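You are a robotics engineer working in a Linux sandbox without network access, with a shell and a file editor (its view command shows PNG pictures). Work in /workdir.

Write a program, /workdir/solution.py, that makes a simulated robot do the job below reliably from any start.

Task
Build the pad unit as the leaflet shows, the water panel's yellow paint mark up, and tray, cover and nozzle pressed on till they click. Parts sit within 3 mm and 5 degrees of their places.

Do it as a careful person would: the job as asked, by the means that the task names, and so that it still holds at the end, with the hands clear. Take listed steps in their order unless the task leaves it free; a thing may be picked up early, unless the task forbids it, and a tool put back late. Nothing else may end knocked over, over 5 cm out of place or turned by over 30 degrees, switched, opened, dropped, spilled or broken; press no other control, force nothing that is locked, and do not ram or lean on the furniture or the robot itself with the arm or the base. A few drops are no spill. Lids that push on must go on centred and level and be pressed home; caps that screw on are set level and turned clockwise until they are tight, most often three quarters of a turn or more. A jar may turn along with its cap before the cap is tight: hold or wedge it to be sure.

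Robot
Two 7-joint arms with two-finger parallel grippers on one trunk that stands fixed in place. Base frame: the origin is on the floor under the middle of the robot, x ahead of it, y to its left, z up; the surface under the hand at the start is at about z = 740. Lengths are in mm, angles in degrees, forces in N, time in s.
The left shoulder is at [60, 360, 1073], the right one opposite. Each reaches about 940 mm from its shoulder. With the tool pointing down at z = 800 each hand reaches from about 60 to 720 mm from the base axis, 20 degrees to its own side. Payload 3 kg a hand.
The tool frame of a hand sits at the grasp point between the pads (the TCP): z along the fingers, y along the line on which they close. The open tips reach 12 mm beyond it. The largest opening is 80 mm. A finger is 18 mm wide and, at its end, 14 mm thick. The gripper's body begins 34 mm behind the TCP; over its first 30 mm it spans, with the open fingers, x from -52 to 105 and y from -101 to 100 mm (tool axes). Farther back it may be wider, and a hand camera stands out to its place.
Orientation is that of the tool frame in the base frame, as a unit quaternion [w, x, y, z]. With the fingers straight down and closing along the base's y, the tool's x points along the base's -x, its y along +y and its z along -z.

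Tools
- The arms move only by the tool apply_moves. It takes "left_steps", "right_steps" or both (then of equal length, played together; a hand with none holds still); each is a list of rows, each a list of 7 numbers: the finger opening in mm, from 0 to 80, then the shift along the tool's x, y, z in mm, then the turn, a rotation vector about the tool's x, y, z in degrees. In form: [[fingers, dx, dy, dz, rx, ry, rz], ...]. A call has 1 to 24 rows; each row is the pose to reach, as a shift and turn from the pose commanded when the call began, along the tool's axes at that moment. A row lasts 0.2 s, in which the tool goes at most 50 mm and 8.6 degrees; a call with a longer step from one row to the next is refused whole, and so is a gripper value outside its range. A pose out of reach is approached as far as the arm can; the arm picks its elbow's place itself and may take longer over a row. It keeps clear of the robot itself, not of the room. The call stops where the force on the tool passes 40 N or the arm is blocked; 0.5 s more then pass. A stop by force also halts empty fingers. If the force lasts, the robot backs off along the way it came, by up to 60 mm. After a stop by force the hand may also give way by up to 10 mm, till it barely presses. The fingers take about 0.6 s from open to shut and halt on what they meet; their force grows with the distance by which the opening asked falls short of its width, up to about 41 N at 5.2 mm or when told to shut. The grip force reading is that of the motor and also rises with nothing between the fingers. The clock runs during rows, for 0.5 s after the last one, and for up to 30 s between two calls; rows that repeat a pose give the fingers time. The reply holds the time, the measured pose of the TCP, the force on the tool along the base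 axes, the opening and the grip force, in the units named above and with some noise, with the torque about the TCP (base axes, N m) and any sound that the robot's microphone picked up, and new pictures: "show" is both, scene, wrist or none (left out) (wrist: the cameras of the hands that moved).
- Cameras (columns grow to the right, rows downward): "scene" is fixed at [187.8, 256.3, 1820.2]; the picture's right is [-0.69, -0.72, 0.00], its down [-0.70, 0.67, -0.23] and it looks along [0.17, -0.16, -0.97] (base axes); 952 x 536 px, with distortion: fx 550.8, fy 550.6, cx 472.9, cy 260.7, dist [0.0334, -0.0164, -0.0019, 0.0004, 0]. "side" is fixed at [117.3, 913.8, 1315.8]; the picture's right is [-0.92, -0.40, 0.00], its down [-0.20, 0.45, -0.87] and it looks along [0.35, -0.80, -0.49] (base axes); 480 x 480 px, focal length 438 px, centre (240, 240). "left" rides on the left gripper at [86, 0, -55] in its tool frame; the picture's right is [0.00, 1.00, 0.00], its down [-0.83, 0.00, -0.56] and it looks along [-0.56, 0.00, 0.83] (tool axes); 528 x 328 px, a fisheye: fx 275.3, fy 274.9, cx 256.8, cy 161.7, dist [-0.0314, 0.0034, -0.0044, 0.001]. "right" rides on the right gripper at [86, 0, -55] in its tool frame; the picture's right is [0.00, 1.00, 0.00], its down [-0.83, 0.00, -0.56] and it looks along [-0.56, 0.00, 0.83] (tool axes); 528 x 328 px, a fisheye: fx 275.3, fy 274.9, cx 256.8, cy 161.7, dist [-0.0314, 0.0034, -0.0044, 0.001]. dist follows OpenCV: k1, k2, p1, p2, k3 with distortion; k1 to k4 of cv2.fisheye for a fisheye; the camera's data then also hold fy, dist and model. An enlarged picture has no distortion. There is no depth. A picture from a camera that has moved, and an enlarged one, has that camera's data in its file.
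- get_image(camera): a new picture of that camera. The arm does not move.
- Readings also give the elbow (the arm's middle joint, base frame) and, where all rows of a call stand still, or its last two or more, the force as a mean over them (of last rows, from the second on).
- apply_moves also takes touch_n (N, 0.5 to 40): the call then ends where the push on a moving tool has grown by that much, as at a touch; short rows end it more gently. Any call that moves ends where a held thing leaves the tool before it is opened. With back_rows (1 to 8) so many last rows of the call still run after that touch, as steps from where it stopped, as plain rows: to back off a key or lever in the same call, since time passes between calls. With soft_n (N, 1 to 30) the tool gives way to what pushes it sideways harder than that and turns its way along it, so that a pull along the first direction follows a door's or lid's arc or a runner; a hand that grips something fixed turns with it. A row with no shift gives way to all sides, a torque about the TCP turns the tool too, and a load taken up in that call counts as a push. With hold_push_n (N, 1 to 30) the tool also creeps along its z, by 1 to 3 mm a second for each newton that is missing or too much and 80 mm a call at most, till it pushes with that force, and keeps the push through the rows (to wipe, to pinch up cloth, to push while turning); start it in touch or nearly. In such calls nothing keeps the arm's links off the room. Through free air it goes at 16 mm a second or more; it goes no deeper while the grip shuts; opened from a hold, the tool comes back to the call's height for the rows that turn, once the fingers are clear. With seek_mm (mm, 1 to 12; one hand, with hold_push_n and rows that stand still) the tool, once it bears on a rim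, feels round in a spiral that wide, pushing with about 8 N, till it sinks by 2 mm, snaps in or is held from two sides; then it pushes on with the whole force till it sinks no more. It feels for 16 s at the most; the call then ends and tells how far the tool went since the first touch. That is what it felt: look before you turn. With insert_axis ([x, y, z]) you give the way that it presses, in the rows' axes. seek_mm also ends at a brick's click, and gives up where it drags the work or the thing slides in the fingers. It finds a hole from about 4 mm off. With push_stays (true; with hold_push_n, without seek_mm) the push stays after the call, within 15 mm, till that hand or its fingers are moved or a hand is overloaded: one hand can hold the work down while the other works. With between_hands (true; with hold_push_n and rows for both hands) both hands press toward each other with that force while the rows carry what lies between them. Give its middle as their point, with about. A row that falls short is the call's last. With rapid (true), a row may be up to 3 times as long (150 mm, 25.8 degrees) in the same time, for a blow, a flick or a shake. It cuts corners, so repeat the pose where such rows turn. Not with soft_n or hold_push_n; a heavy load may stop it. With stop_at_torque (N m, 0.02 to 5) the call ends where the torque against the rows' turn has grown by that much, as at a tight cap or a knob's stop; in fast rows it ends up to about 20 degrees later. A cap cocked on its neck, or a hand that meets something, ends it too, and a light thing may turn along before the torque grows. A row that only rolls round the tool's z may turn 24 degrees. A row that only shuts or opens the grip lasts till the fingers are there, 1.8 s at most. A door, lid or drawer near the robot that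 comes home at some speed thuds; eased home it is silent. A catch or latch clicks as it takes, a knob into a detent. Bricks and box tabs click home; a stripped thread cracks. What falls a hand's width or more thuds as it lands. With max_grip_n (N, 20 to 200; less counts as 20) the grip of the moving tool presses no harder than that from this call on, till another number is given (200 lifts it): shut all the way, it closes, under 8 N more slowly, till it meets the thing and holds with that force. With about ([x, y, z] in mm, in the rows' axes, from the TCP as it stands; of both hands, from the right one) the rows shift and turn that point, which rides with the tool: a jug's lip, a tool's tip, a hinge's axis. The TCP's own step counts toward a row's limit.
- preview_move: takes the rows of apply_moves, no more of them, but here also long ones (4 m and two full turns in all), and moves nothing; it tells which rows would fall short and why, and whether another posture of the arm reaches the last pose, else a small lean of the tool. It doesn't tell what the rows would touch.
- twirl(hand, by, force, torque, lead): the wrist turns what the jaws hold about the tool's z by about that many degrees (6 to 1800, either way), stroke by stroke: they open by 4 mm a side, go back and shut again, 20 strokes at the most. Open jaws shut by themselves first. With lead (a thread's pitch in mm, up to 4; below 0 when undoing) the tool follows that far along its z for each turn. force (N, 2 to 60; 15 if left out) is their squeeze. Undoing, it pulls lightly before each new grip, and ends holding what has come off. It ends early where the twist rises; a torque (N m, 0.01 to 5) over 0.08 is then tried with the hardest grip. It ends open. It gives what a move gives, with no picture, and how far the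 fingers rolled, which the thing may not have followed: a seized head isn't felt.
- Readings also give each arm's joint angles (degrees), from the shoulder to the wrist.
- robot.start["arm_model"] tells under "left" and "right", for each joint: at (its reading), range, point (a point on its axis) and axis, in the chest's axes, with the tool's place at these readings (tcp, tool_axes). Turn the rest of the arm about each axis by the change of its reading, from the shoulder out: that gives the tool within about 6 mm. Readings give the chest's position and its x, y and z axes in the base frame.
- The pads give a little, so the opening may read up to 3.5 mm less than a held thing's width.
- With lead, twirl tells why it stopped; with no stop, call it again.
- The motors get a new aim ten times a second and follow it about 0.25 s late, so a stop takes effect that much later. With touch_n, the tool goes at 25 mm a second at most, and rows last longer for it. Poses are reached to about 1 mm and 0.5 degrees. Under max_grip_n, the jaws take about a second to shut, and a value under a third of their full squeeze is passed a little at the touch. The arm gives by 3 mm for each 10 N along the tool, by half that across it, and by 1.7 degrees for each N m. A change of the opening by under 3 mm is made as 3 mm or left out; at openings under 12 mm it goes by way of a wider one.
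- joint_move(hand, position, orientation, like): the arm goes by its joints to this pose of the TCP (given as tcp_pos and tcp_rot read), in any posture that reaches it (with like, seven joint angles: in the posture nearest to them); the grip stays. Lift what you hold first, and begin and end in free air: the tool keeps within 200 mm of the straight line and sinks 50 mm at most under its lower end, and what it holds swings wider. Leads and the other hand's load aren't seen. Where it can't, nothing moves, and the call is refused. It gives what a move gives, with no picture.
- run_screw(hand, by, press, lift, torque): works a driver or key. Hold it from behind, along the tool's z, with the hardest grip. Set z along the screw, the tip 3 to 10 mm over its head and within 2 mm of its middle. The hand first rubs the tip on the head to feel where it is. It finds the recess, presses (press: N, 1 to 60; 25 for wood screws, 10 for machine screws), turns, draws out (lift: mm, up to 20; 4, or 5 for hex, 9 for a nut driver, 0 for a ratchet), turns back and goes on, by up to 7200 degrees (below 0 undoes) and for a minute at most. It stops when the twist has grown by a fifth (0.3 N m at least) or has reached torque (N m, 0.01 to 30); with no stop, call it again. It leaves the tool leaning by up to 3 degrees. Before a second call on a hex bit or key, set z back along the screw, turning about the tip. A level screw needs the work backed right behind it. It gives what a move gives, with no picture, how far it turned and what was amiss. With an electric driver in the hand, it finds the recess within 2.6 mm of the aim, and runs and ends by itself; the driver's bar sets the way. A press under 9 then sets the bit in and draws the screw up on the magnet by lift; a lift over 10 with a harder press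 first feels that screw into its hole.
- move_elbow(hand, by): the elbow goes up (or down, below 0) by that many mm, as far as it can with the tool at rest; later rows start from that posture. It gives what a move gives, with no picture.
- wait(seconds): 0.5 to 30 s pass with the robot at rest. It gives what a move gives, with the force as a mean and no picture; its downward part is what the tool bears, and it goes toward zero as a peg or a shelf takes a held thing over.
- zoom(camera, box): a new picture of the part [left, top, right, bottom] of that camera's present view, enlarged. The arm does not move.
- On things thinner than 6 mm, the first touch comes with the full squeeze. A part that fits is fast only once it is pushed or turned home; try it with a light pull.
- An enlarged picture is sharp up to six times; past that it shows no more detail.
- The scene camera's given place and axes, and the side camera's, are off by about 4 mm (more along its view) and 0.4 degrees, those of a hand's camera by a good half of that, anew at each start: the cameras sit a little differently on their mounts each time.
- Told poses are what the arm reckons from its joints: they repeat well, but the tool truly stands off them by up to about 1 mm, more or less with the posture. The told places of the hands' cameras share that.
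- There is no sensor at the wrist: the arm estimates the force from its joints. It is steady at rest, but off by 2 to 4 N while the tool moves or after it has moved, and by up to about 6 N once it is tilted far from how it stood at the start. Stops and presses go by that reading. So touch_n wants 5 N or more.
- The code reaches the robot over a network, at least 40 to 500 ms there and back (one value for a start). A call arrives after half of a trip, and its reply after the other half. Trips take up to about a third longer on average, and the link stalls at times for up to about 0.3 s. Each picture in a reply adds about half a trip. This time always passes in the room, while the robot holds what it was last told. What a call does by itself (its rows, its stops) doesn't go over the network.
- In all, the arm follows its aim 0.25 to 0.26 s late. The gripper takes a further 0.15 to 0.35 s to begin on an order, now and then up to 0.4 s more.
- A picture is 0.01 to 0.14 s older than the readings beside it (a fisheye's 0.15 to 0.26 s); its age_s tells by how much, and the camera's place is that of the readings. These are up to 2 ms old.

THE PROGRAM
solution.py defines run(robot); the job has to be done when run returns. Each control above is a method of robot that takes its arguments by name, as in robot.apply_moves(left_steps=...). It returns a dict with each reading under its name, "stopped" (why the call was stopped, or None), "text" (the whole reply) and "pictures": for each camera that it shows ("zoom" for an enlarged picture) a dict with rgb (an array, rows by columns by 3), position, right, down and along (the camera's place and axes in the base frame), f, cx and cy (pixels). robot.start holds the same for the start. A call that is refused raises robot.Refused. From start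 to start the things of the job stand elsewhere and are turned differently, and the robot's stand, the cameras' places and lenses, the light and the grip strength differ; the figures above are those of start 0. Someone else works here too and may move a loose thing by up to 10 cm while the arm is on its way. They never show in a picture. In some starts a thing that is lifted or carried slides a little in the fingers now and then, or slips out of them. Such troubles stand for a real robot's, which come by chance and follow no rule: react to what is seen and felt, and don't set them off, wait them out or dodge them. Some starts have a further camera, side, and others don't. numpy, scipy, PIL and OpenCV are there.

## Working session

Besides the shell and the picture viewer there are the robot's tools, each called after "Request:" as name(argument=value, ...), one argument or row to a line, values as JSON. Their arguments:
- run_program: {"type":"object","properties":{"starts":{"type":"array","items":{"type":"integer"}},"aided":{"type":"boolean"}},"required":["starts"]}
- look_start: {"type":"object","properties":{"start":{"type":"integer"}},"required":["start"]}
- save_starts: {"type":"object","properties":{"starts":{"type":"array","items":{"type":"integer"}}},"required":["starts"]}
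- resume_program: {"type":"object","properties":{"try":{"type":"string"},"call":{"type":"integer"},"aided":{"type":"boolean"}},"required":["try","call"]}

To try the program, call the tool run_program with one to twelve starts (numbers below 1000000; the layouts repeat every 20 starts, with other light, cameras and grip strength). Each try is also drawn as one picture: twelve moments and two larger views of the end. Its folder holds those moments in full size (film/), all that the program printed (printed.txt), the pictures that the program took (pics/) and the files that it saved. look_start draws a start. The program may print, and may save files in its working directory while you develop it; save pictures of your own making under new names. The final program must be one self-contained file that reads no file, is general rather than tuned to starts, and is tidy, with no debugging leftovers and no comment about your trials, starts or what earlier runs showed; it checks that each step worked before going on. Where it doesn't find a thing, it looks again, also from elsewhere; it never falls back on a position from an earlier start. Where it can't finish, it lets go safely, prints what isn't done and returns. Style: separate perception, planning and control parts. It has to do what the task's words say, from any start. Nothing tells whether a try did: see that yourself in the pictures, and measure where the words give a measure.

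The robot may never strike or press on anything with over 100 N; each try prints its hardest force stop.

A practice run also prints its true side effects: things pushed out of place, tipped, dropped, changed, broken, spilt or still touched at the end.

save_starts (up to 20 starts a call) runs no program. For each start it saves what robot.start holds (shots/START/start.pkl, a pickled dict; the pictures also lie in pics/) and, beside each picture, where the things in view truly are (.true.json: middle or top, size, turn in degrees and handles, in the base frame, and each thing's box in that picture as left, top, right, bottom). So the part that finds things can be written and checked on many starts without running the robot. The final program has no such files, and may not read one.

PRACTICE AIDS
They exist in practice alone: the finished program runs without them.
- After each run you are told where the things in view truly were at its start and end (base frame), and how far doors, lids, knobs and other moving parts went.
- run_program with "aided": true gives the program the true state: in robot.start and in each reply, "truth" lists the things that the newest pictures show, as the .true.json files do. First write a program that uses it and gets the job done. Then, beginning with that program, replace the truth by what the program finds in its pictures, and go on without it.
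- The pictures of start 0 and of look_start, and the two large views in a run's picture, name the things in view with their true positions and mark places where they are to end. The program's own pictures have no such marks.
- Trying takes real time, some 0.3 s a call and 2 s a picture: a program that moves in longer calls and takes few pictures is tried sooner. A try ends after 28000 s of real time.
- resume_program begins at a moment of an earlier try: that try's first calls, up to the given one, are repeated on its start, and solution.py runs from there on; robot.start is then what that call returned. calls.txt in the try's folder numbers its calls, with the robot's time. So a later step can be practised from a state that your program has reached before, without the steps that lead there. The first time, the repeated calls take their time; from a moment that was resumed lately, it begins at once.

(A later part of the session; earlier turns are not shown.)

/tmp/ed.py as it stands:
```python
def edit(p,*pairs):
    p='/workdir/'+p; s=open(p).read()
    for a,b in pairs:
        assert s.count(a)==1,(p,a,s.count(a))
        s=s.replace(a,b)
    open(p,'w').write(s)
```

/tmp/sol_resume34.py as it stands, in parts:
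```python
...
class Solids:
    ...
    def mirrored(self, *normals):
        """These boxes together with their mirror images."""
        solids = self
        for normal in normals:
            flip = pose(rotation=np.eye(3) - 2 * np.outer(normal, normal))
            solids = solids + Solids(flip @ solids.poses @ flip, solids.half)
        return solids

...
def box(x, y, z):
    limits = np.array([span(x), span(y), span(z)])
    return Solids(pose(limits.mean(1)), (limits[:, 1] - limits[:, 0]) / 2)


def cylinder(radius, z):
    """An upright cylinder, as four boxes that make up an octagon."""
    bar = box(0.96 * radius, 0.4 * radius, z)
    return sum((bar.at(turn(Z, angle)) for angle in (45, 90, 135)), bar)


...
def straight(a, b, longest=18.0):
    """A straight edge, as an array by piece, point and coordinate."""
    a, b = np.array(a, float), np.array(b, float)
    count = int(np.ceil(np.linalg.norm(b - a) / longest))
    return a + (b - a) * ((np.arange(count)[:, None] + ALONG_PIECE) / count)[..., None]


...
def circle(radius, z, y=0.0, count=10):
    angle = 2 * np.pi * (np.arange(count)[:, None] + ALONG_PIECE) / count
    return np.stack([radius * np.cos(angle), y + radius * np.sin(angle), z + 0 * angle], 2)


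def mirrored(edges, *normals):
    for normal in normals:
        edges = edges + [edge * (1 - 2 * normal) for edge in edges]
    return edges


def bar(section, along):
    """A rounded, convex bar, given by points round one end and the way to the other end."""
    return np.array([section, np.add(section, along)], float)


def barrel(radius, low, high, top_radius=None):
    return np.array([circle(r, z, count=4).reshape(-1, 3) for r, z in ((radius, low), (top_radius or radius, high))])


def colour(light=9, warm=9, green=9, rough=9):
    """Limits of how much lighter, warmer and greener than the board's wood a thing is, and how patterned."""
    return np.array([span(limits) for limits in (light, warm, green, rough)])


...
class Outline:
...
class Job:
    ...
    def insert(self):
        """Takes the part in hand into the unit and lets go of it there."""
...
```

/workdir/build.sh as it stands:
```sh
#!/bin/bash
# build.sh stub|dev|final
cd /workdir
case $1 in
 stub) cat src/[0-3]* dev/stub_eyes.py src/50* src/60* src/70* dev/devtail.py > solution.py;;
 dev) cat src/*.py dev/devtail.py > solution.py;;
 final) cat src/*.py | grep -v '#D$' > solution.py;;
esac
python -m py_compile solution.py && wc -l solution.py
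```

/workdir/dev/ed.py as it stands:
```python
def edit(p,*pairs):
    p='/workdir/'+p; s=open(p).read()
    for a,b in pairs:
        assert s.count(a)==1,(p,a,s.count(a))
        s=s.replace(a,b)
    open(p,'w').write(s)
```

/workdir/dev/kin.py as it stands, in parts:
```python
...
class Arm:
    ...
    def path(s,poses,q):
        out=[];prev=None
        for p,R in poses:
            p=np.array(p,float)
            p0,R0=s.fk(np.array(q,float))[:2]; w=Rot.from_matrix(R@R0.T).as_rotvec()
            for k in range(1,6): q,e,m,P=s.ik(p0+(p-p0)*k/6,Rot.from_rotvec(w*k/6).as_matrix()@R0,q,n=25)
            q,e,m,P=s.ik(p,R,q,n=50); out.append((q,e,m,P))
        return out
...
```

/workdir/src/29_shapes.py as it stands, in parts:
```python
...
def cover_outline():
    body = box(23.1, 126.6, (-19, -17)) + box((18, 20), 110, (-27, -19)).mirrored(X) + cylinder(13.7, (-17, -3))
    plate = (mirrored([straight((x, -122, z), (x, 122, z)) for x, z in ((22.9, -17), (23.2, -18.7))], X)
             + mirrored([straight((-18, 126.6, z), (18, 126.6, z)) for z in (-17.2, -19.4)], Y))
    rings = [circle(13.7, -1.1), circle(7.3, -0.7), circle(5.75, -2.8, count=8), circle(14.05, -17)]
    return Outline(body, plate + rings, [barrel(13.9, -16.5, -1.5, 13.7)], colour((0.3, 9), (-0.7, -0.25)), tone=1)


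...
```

```bash
cd /workdir && grep -n "cover" runs/025_start41/log.txt | head -30; cat dev/sf.py
```

```text
36: 35    38 #18 identify l cover 0.61 d4.8/0.0 T-B[161.   15.6   0.5] y0.0 t0
37: 36    38 #19 identify l cover 0.60 d2.6/0.0 T-B[161.  -44.7   0.6] y0.0 t0
62: 76    88 #30 follow 0.00:0,0.00:-3,0.00:-6 NONE s cover 0.00 d0.0/0.0 T-B[160.6  14.3   1. ] y0.0 t0
93:159   187 #43 follow 0.00:0,0.00:-3,0.00:-6 NONE s cover 0.00 d0.0/0.0 T-B[161.2  13.6   1.7] y0.0 t0
137:268   329 #59 follow 0.00:0,0.00:-3,0.00:-6 NONE s cover 0.00 d0.0/0.0 T-B[160.7  14.3   1.6] y0.0 t0
184:349   433 #75 follow 0.00:0,0.00:-3,0.00:-6 NONE s cover 0.00 d0.0/0.0 T-B[161.2  14.8   1.6] y0.0 t0
186:351   433 plan cover ('right', '6.4', array([   0.,    0.,   -1.,  127., -127.,    0.]), 45, array([ 65.,  58.,   0.,  60.,  -0.,  62., -25.]), array([ 591.,   34., 1110.]))
188:356   444 #77 follow 0.00:0,0.00:-3,0.00:-6 NONE r cover 0.30 d9.1/0.1 T-B[169.7  11.6   1.3] y0.0 t0
189:358   444 #78 identify r cover 0.78 d10.0/0.4 T-B[ 0.6 -0.4  0.5] y0.0 t0
191:358   444 plan cover ('left', '5.8', array([  0.,   0.,  -1., 127., 127.,   0.]), 45, array([  0.,  13.,  -0., 139.,  -0.,  28.,  -0.]), array([ 591.,   34., 1110.]))
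194:367   459 #79 follow 0.84:14*,0.84:8,0.84:2 l cover 0.84 d0.4/0.4 T-B[ 0.5 -0.1  0.3] y0.0 t0
196:372   467 #80 follow 0.75:3*,0.75:-4,0.75:-10 l cover 0.75 d0.4/0.1 T-B[ 0.9 -0.1  0.3] y0.0 t0
198:374   471 grip left cover 26.3 36.0 [1.1 0.6 0.9]
199:378   476 #81 follow 0.67:-7*,0.66:-13,0.66:-20 l cover 0.67 d0.3/0.3 T-B[1.2 0.3 0.2] y0.0 t0
201:382   482 #82 follow 0.75:2*,0.74:-8,0.74:-16 l cover 0.75 d0.2/0.2 T-B[ 0.2 -1.2 -0.6] y-90.0 t0; tray 0.00 d0.0/0.0 T-B[-0.5  1.   0.4] y-90.0 t0; frame 0.00 d0.0/0.0 T-B[-0.6  1.2  0.1] y-90.0 t0
204:389   490 #83 follow 0.81:-0*,0.80:-10,0.81:-17 lrs cover 0.81 d1.2/0.2 T-B[ 0.2  0.1 -0.5] y-90.0 t0; tray 0.71 d0.6/0.1 T-B[-0.4  0.4  0.4] y-90.0 t0; frame 0.77 d0.2/0.1 T-B[-0.6  0.8  0.1] y-90.0 t0
205:389   490   > cover off [ 0.4 -1.8 42.9 -0.2  0.3  0.2] doubt [0.34 0.22 0.65] ('slid', array([ 0.1,  0. , -0.2,  0.2, -0. ,  0.1]))
206:394   494 #84 follow 0.84:15*,0.84:3,0.85:-3 lrs cover 0.84 d0.5/0.2 T-B[-0.4  0.3  0.1] y-90.0 t0; tray 0.77 d0.3/0.0 T-B[-0.4  0.   0.4] y-90.0 t0; frame 0.76 d0.2/0.0 T-B[-0.6  0.6  0.1] y-90.0 t0
207:394   494   > cover off [-0.  -0.4 12.3  0.3  0.   0.1] doubt [0.2  0.16 0.43] ('slid', array([ 0.2,  0.1, -0.1,  0.3,  0.1,  0.1]))
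211:404   508 #85 follow 0.88:84*,0.88:76,0.88:69 llrrs cover 0.88 d0.4/0.2 T-B[-0.3  0.2  0.1] y-90.0 t0; tray 0.83 d0.5/0.1 T-B[-0.3  0.5  0.1] y-90.0 t0; frame 0.83 d0.1/0.1 T-B[-0.4  0.6  0. ] y-90.0 t0
212:404   508   > FINAL True cover off [ 0.   0.2  0.   0.  -0.1  0. ] doubt [0.17 0.11 0.33]
225:433   555 #90 follow 0.60:-2*,0.61:-6,0.63:-11 l nozzle 0.60 d0.4/0.0 T-B[ 0.1 -0.   0.6] y90.0 t0; cover 0.44 d0.1/0.0 T-B[-0.3  0.6  0.2] y-90.0 t0; tray 0.00 d0.1/0.0 T-B[-0.3  0.7  0.2] y-90.0 t0
228:439   562 #91 follow 0.87:10*,0.87:3,0.86:-4 lrs nozzle 0.87 d0.2/0.5 T-B[ 0.2 -0.2  0.7] y90.0 t0; cover 0.74 d0.2/0.1 T-B[-0.3  0.7  0.1] y-90.0 t0; tray 0.82 d0.2/0.0 T-B[-0.4  0.7  0. ] y-90.0 t0
230:444   567 #92 follow 0.85:16*,0.86:8,0.86:1 lrs nozzle 0.85 d0.3/0.2 T-B[0.  0.5 0.2] y90.0 t0; cover 0.72 d0.1/0.0 T-B[-0.3  0.8  0.1] y-90.0 t0; tray 0.83 d0.1/0.0 T-B[-0.4  0.7  0. ] y-90.0 t0
235:452   581 #93 follow 0.64:6,0.73:11*,0.81:4 lrs nozzle 0.73 d2.0/0.3 T-B[-0.4  0.8  0.5] y89.0 t1; cover 0.70 d0.4/0.1 T-B[-0.5  2.6 -0.2] y-90.0 t0; tray 0.79 d0.3/0.1 T-B[-0.4  2.5 -0. ] y-90.0 t0
240:458   594 END base [590.  35. 804.] strainer [ -1.   1. -34.] frame [  0.   2. 129.] panel [ -1.   2. 134.] tray [  0.   2. 261.] cover [  0.   2. 292.] nozzle [  0.   2. 313.]
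# sf.py run fit[:pic,pic] ... [-c cols] [-k scale] [-r refit] [-g gamma]
exec(open('/workdir/dev/rp.py').read())
import argparse; A=argparse.ArgumentParser(); A.add_argument('run'); A.add_argument('fits',nargs='+'); A.add_argument('-c',type=int,default=2); A.add_argument('-k',type=float,default=1.); A.add_argument('-r',action='store_true'); A.add_argument('-p',action='store_true'); A.add_argument('-n',action='store_true'); A.add_argument('-g',type=float,default=.7); a=A.parse_args()
ims=[]
for spec in a.fits:
    i,_,sel=spec.partition(':'); W,T,pics,parts=load_fit(a.run,int(i))
    if a.r:
        R=fit(W,pics,parts) if run_data(a.run)['fits'][int(i)].get('motion') is None else follow(W,pics,parts[0],parts[1:],*(run_data(a.run)['fits'][int(i)][k] for k in('motion','frame'))); T,sup=R.world,R.support; print(i,{p.name:(round(float(v),2),twist(inv(W[p])@T[p])) for p,v in sup.items()})
    for j,p in enumerate(pics):
        if not sel or str(j) in sel.split(','):
            im=overlay(p,W if a.p else T,[] if a.n else parts,a.k*528/max(p.size)*(1.4 if p.camera=='scene' else 1),a.g); ims.append(label(im,f'#{i}:{j} {p.camera} n{p.n} f{p.f:.0f}'))
sheet(ims,a.c)
```

```bash
cd /workdir && export OMP_NUM_THREADS=1; python dev/sf.py 025_start41 83:0,1 84:0,1 -c 2 -k 1.4 -n -g 1.5
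```

```text
(no output)
```

View /workdir/v/m.png

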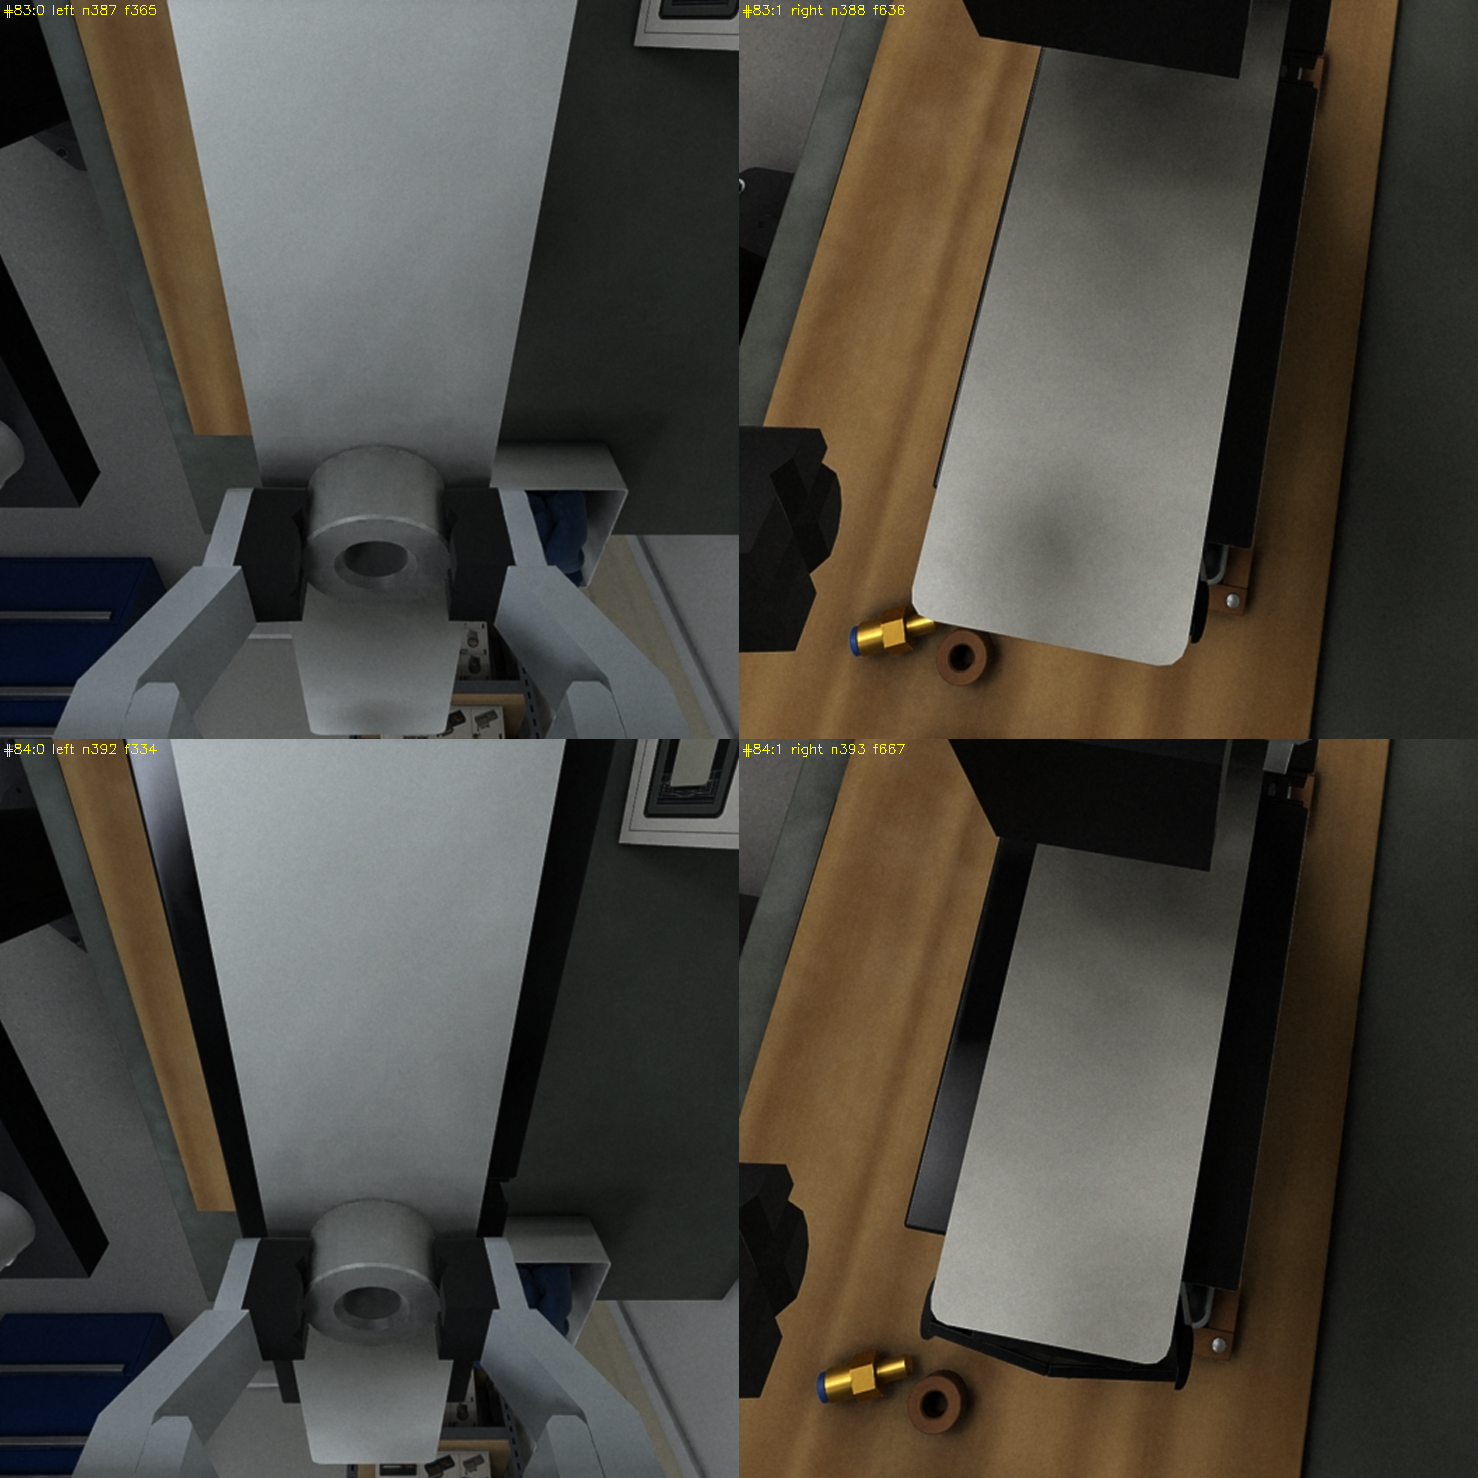

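```bash
cd /workdir && cat src/42_fit.py
```

```text
# ==================================================================================================
# Perception: fitting outlines to pictures
# ==================================================================================================

PEAKS = 5             # how many edges are kept along each search line
REACH = 32            # steps to each side along a search line
LEAST_SUPPORT, FAIR_SUPPORT, GOOD_SUPPORT = 0.42, 0.55, 0.62       # to follow a part, to know it anew, to look no farther


class Picture:
    """An enlarged, hence undistorted, picture, and the robot's body as it stood in it."""

    def __init__(self, data, camera, screens):
        self.rgb, self.camera, self.screens = data["rgb"], camera, screens
        self.f, self.centre = data["f"], np.array([data["cx"], data["cy"]])
        self.size = np.array(self.rgb.shape[1::-1])
        self.levels = self.rgb.astype(np.float32) + 16

    def project(self, view, points):
        local = (points - view[:3, 3]) @ view[:3, :3]
        return local[..., :2] / np.maximum(local[..., 2:], 1e-3) * self.f + self.centre

    def shows(self, pixels, margin=0):
        return ((pixels >= margin) & (pixels <= self.size - 1 - margin)).all(-1)

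    def light(self, blur):
        """The picture in proportion to the light, so that blurring leaves its edges in place."""
        return cv2.GaussianBlur(self.levels ** 2, (0, 0), blur)

    def tints(self, blur):
        """How light, how warm and how green each pixel is."""
        red, green, blue = np.moveaxis(cv2.GaussianBlur(np.log(self.levels), (0, 0), blur), -1, 0)
        return np.stack([(red + green + blue) / 3, red - blue, green - (red + blue) / 2], -1)

    def roughness(self, scale):
        """How much fine pattern there is about each pixel, at `scale` pixels to the millimetre."""
        grey = cv2.GaussianBlur(np.log(self.levels).mean(2), (0, 0), max(0.7, 0.25 * scale))
        slope = np.hypot(*np.gradient(grey)) * max(1.0, 0.35 * scale)
        return cv2.GaussianBlur(np.clip(slope / 0.045 - 0.25, 0, 1), (0, 0), max(1.2, 1.1 * scale))[..., None]


def model_error(outline):
    """How closely the true edges keep to an outline."""
    return 1.2 if outline.ragged else 0.25


def look_up(image, pixels):
    grid = pixels.reshape(len(pixels), -1, 2).astype(np.float32)
    values = cv2.remap(image, grid, None, cv2.INTER_LINEAR, borderMode=cv2.BORDER_REPLICATE)
    return values.reshape(*pixels.shape[:-1], -1)


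def visible_pieces(world, part, eye, screens):
    """The pieces of a part's outline that can be seen from the eye, the edge that each is on, and
    the side (1 or -1) on which the part lies where a piece is on its silhouette."""
    outline, T = part.outline, world[part]
    pieces, edge = outline.pieces(apply(inv(T), eye))
    pieces, body = apply(T, pieces), outline.body.at(T)
    middle = pieces[:, PIECE_POINTS // 2]
    aside = unit(np.cross(middle - eye, pieces[:, -1] - pieces[:, 0]))
    covered = [body.hide(eye, 2 * (middle + way * aside) - eye, 0).astype(int) for way in (1.2, -1.2)]
    side = covered[0] - covered[1]
    others = sum((other.outline.body.at(world[other]) for other in world.parts if other is not part), body + screens)
    if BASE in world:
        others += BOARD_FIXTURES.at(world.board)
    seen = np.flatnonzero(side != 0 if outline.ragged else side == side)
    hidden = others.hide(eye, pieces[seen][:, [0, PIECE_POINTS // 2, -1]].reshape(-1, 3)).reshape(-1, 3)
    seen = seen[~hidden.any(1)]
    return pieces[seen], edge[seen], side[seen]


@dataclass
class Readings:
    """For each piece of outline: what edges lie across it, and how it would move with each error."""

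    slopes: np.ndarray       # pixels across the piece for each error of the world
    peaks: np.ndarray        # where the edges lie, in pixels from the piece
    strengths: np.ndarray
    clutter: np.ndarray      # how much edge strength there is to a pixel of search line
    width: np.ndarray        # how closely the true edge is expected
    chance: np.ndarray       # that it shows at all
    weight: np.ndarray       # less than 1, since the pieces of one edge share their errors
    owner: np.ndarray
    ways: np.ndarray         # the direction in the room that lies across the piece
    debug: np.ndarray  #D

    @staticmethod
    def joined(several):
        return Readings(*(np.concatenate(columns) for columns in zip(*(vars(one).values() for one in several))))

    def odds(self, moved, width, rows=slice(None)):
        """For pieces moved so far, how well each edge explains them, against none doing so."""
        off = (self.peaks[rows] - moved[..., None]) / width[..., None]
        scale = self.chance[rows] / (1 - self.chance[rows]) / (2.5 * width * self.clutter[rows])
        return self.strengths[rows] * scale[..., None] * np.exp(-0.5 * off ** 2)


def read_edges(world, picture, part, covariance):
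    """Searches across each visible piece of the part's outline, as far as the covariance asks."""
    view, outline = world[picture.camera], part.outline
    pieces, edge, side = visible_pieces(world, part, view[:3, 3], picture.screens)
    pixels = picture.project(view, pieces)
    usable = picture.shows(pixels, 3).all(1) & (np.linalg.norm(pixels[:, -1] - pixels[:, 0], axis=1) > 3)
    pieces, pixels, edge, side = (values[usable] for values in (pieces, pixels, edge, side))
    length = np.linalg.norm(pixels[:, -1] - pixels[:, 0], axis=1)
    normals = unit(np.gradient(pixels, axis=1))[..., ::-1] * [-1, 1]
    middle, normal = pixels[:, PIECE_POINTS // 2], normals[:, PIECE_POINTS // 2]
    offsets = middle[None] - middle[:, None]
    crowded = ((np.abs(normal @ normal.T) > 0.97) & (np.abs((offsets * normal[:, None]).sum(2)) < 2.5)
               & (np.linalg.norm(offsets, axis=2) < 0.7 * length[:, None] + 2.5) & (edge != edge[:, None])).any(1)
    keep = (side != 0) | ~crowded
    if keep.sum() < 3:
        return None
    points, pixels, normals, normal, edge, side, length = (
        values[keep] for values in (pieces[:, PIECE_POINTS // 2], pixels, normals, normal, edge, side, length))

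    local = apply(inv(view), points)
    scale = picture.f / local[:, 2]
    ways = np.c_[normal, -(normal * local[:, :2]).sum(1) / local[:, 2]] * scale[:, None] @ view[:3, :3].T
    slopes = world.slopes(part, points, ways) - world.slopes(picture.camera, points, ways)
    reach = 3 * np.sqrt((slopes @ covariance * slopes).sum(1)) + 5
    step = max(1.0, np.percentile(reach, 80) / REACH, np.median(scale) * (0.5 if outline.ragged else 0.15))

    lines = pixels[:, None] + step * np.arange(-REACH - 1, REACH + 2)[:, None, None] * normals[:, None]
    if outline.ragged:
        profile = look_up(picture.roughness(np.median(scale)), lines).mean(2)
        response = (profile[:, 2:, 0] - profile[:, :-2, 0]).clip(*np.where(side > 0, [[0], [9]], [[-9], [0]])[..., None])
        response = contrast = np.abs(response) / step * max(1.2, 1.1 * np.median(scale)) * 0.3
    else:
        profile = look_up(picture.light(0.55 * step), lines).mean(2)
        change = (profile[:, 2:] - profile[:, :-2]) / 2
        response = np.sqrt((change ** 2).mean(2))
        response *= np.where(change.mean(2) * (side * outline.tone)[:, None] < 0, 0.3, 1)
        contrast = response / profile[:, 1:-1].mean(2) / 2
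    before, here, after = response[:, :-2], response[:, 1:-1], response[:, 2:]
    floor = np.maximum(0.008, 2.5 * np.percentile(contrast, 25, axis=1, keepdims=True))
    strength = np.where(contrast > floor, contrast / (contrast + 0.05), 0)[:, 1:-1] * (here > before) * (here >= after)
    place = step * (np.arange(1 - REACH, REACH) + 0.5 * (before - after) / np.minimum(before - 2 * here + after, -1e-9))
    near = np.abs(np.arange(1 - REACH, REACH) * step) < np.maximum(reach, 10 * step)[:, None]
    best = np.argsort(-strength * near, axis=1)[:, :PEAKS]
    clutter = ((strength * near).sum(1) + 0.6) / near.sum(1) / step
    width = np.hypot(0.45 * step, scale * model_error(outline))
    weight = np.bincount(edge)[edge] ** -0.5 * np.minimum(length / 12, 1) * np.where(side != 0, 1, 0.5)
    return Readings(slopes, np.take_along_axis(np.where(strength > 0, place, 0), best, 1),
                    np.take_along_axis(strength * near, best, 1), clutter, width, np.where(side != 0, 0.85, 0.55),
                    weight, np.full(len(edge), part), unit(ways),
                    np.c_[edge, side, pixels[:, 0], pixels[:, -1], normal, ways @ world[part][:3, :3], apply(inv(world[part]), points)],  #D
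                    )


def sample_matches(readings, covariance, count=400):
    """Likely errors, found by matching piece after piece in many ways at once (a particle filter)."""
    errors, covariance, weights = np.zeros((count, len(covariance))), covariance.copy(), np.ones(count)
    random = np.random.default_rng(0)
    promise = readings.strengths.max(1) * readings.chance / readings.clutter * readings.weight ** 0.5
    for row in np.argsort(-promise * random.uniform(0.3, 1, len(promise)))[:150]:
        gain = covariance @ readings.slopes[row]
        variance = gain @ readings.slopes[row] + (1.5 * readings.width[row]) ** 2
        moved = errors @ readings.slopes[row]
        odds = np.c_[readings.odds(moved, np.sqrt(variance), row), np.ones(count)].cumsum(1)
        choice = (odds < random.uniform(0, odds[:, -1])[:, None]).sum(1)
        surprise = np.where(choice < PEAKS, readings.peaks[row, choice % PEAKS] - moved,
                            random.normal(0, np.sqrt(variance), count))
        errors += np.outer(surprise, gain / variance)
        covariance -= np.outer(gain, gain / variance)
        weights *= odds[:, -1] ** 0.5
        weights /= weights.sum()
        if (weights ** 2).sum() > 2.5 / count:
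            errors, weights = errors[random.choice(count, count, p=weights)], np.ones(count)
    return errors[random.choice(count, 6, p=weights / weights.sum())]


def polish(readings, covariance, so_far, error):
    """The nearest best error by reweighted least squares, its covariance, and the evidence for it: the
    logarithm of how much likelier the readings are with the outlines there than with nothing there.

    The readings were taken with the error `so_far` already allowed for."""
    slopes = readings.slopes
    for blur in (1.6, 1.3, 1, 1, 1, 1):
        odds = readings.odds(slopes @ (error - so_far), blur * readings.width)
        total = odds.sum(1)
        target = (odds * readings.peaks).sum(1) / np.maximum(total, 1e-12) + slopes @ so_far
        weighted = slopes.T * (total / (1 + total) * readings.weight / readings.width ** 2)
        shrink = np.linalg.inv(np.eye(len(covariance)) + covariance @ weighted @ slopes)
        error = shrink @ covariance @ weighted @ target
    surprise = error @ weighted @ (target - slopes @ error)
    evidence = readings.weight @ np.log((1 + total) * (1 - readings.chance)) + (np.linalg.slogdet(shrink)[1] - surprise) / 2
    return error, shrink @ covariance, evidence, total


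def share_found(readings, found, part):
    """The share of a part's edges that were found. The direction that is worst borne out counts for
    half, since a part that has slid along its length still matches on its long sides."""
    own = readings.owner == part
    weight, ways = (readings.weight * readings.chance)[own], readings.ways[own]
    overall = weight @ found[own] / (weight.sum() + 0.5)
    directional = np.linalg.solve(ways.T * weight @ ways + np.eye(3) / 2,
                                  ways.T * weight * found[own] @ ways + overall * np.eye(3) / 2)
    return (overall + np.linalg.eigvals(directional).real.min()) / 2


@dataclass
class Fit:
    world: World          # as it is in the light of some pictures
    support: dict         # for each part, the share of its edges that were found
    evidence: float
    error: np.ndarray     # by which the world was corrected
    reach: np.ndarray     # the covariance within which a better fit may still lie


def improve(world, pictures, parts, last, search=True):
    """The distinct fits that are found from an earlier one on, the best first."""
    found = [read_edges(last.world, picture, part, last.reach) for picture in pictures for part in parts]
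    if not any(found):
        return [last]
    readings, fits = Readings.joined(filter(None, found)), []
    starts = [last.error, *(last.error + sample_matches(readings, last.reach) if search else ())]
    optima = [polish(readings, world.covariance, last.error, start) for start in starts]
    for error, left, evidence, odds in sorted(optima, key=lambda optimum: -optimum[2]):
        if all(np.abs(readings.slopes @ (error - other.error) / readings.width).max() > 5 for other in fits):
            trial = world.copy()
            trial.correct(error)
            trial.covariance = (left + left.T) / 2
            support = {part: share_found(readings, odds / (1 + odds), part) for part in parts}
            fits.append(Fit(trial, support, evidence, error, 4 * left + 0.03 * last.reach))
    return fits


def fit(world, pictures, parts):
    """Fits the outlines of these parts to the pictures. If the first part fits poorly, other ways are tried."""
    fits, start = [], Fit(world.copy(), dict.fromkeys(parts, 0.0), 0.0, np.zeros(len(world.covariance)), world.covariance)
    for rough in improve(world, pictures, parts, start)[:3]:
        better = improve(world, pictures, parts, rough)[0]
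        fits.append(improve(world, pictures, parts, better, search=False)[0])
        if all(fits[-1].support[part] >= GOOD_SUPPORT for part in parts[:1]):
            break
    return max(fits, key=lambda one: one.evidence)


def explain(world, pictures, parts):
    """A fit of those of the parts that show in the pictures."""
    result = fit(world, pictures, parts)
    if any(0 < share < LEAST_SUPPORT for share in result.support.values()):
        rest = explain(world, pictures, [part for part in parts if result.support[part] >= LEAST_SUPPORT])
        DEV['rejected'] = result  #D
        return replace(rest, support={**dict.fromkeys(parts, 0.0), **rest.support})
    return result


def follow(world, pictures, part, others, motion, frame):
    """Fits a part that may have moved by a covariance about a frame, taking it to have moved no more than
    the pictures call for. Gives None if it does not show in them."""
    results = []
    for scale, doubt, needed in ((0.02, 0, LEAST_SUPPORT), (1, 3, LEAST_SUPPORT), (8, 6, FAIR_SUPPORT)):
        trial = world.copy()
        trial.loosen([part], scale * motion, frame)
        result = explain(trial, pictures, [part, *others])
        result.evidence -= doubt
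        DEV['follow'] = DEV.get('follow', []) * (doubt > 0) + [result]  #D
        if result.support[part] >= needed:
            results.append(result)
    return max(results, key=lambda result: result.evidence, default=None)


def foresee(world, view, screens, parts):
    """The world with the covariance that it would have after a picture of these parts from this pose."""
    trial, eye = world.copy(), view[:3, 3]
    trial.place("trial camera", view, spread(1, 0.2))
    known = np.zeros_like(trial.covariance)
    for part in parts:
        pieces, edge, side = visible_pieces(world, part, eye, screens)
        points = pieces[:, PIECE_POINTS // 2]
        rays, local = points - eye, apply(inv(view), points)
        ways = np.cross(unit(rays), pieces[:, -1] - pieces[:, 0])
        distance = np.linalg.norm(rays, axis=1)
        weight = (np.bincount(edge)[edge] ** -0.5 * np.where(side != 0, 0.8, 0.2)
                  * np.minimum(np.linalg.norm(ways, axis=1) * 50 / distance, 1)
                  * (np.abs(local[:, :2]) < [1.1, 0.6] * local[:, 2:]).all(1))
        slopes = trial.slopes(part, points, unit(ways)) - trial.slopes("trial camera", points, unit(ways))
        known += slopes.T * weight / (model_error(part.outline) ** 2 + (distance / 1000) ** 2) @ slopes
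    trial.covariance = np.linalg.solve(np.eye(len(known)) + trial.covariance @ known, trial.covariance)
    return trial
```

```bash
cd /workdir && python - <<'EOF'
import sys
sys.path.insert(0,'dev')
from ed import edit
edit('src/29_shapes.py',
("""    body = box(23.1, 126.6, (-19, -17)) + box((18, 20), 110, (-27, -19)).mirrored(X) + cylinder(13.7, (-17, -3))
    plate = (mirrored([straight((x, -122, z), (x, 122, z)) for x, z in ((22.9, -17), (23.2, -18.7))], X)
             + mirrored([straight((-18, 126.6, z), (18, 126.6, z)) for z in (-17.2, -19.4)], Y))
    rings = [circle(13.7, -1.1), circle(7.3, -0.7), circle(5.75, -2.8, count=8), circle(14.05, -17)]
    return Outline(body, plate + rings, [barrel(13.9, -16.5, -1.5, 13.7)], colour((0.3, 9), (-0.7, -0.25)), tone=1)
""","""    body = box(23, 126.6, (-20, -16.9)) + box((18, 20), 110, (-27, -20)).mirrored(X) + cylinder(13.7, (-17, -2.6))
    plate = (mirrored([bar([(22.95, -122, -16.9), (22.95, -122, -19.4), (15, -122, -18.2)], 244 * Y)], X)
             + mirrored([bar([(-18, 126.6, -16.9), (-18, 126.6, -19.4), (-18, 118, -18.2)], 36 * X)], Y))
    rings = [circle(13.75, -1), circle(7.3, -0.6), circle(5.75, -2, count=8), circle(14.1, -16.9)]
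    return Outline(body, rings, plate + [barrel(13.95, -16.5, -1.5, 13.75)], colour((0.3, 9), (-0.7, -0.25)), tone=1)
"""))
EOF
./build.sh dev; export OMP_NUM_THREADS=1; python dev/calib.py cover runs/025_start4* runs/024_start3[0-3]; python dev/sf.py 025_start41 79 83:0,1 84:1 -c 2 -k 1.2 -r -g 1
```

```text
2350 solution.py
144 fits
('ring', 13.75, -1.0)          [ 0.01  0.   -0.16] [0.03 0.5  0.09] found 0.72 of 1513
('ring', 7.3, -0.6)            [-0.02  0.   -0.13] [0.03 0.5  0.09] found 0.63 of 1439
('ring', 5.75, -2.0)           [ 0.08  0.   -0.27] [0.03 0.5  0.09] found 0.73 of 1067
('ring', 14.1, -16.9)          [-0.08  0.   -0.16] [0.06 0.5  0.12] found 0.59 of 789
bars                           [-0.03  0.   -0.25] [0.01 0.5  0.08] found 0.89 of 5542
79 {'cover': (0.81, array([-0.25, -0.32,  0.12,  0.03, -0.  ,  0.34]))}
83 {'cover': (0.84, array([ 0.1 , -1.24, -0.3 ,  0.  ,  0.  ,  0.01])), 'tray': (0.71, array([ 0.1 ,  0.42,  0.  , -0.04,  0.03, -0.14])), 'frame': (0.82, array([ 0.11,  0.06,  0.03, -0.02,  0.02, -0.16]))}
84 {'cover': (0.87, array([ 0.17,  0.05, -0.79,  0.09, -0.02, -0.02])), 'tray': (0.77, array([ 0.18,  0.22,  0.08, -0.  ,  0.03, -0.03])), 'frame': (0.76, array([ 0.15,  0.12,  0.05, -0.  ,  0.02, -0.02]))}
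```

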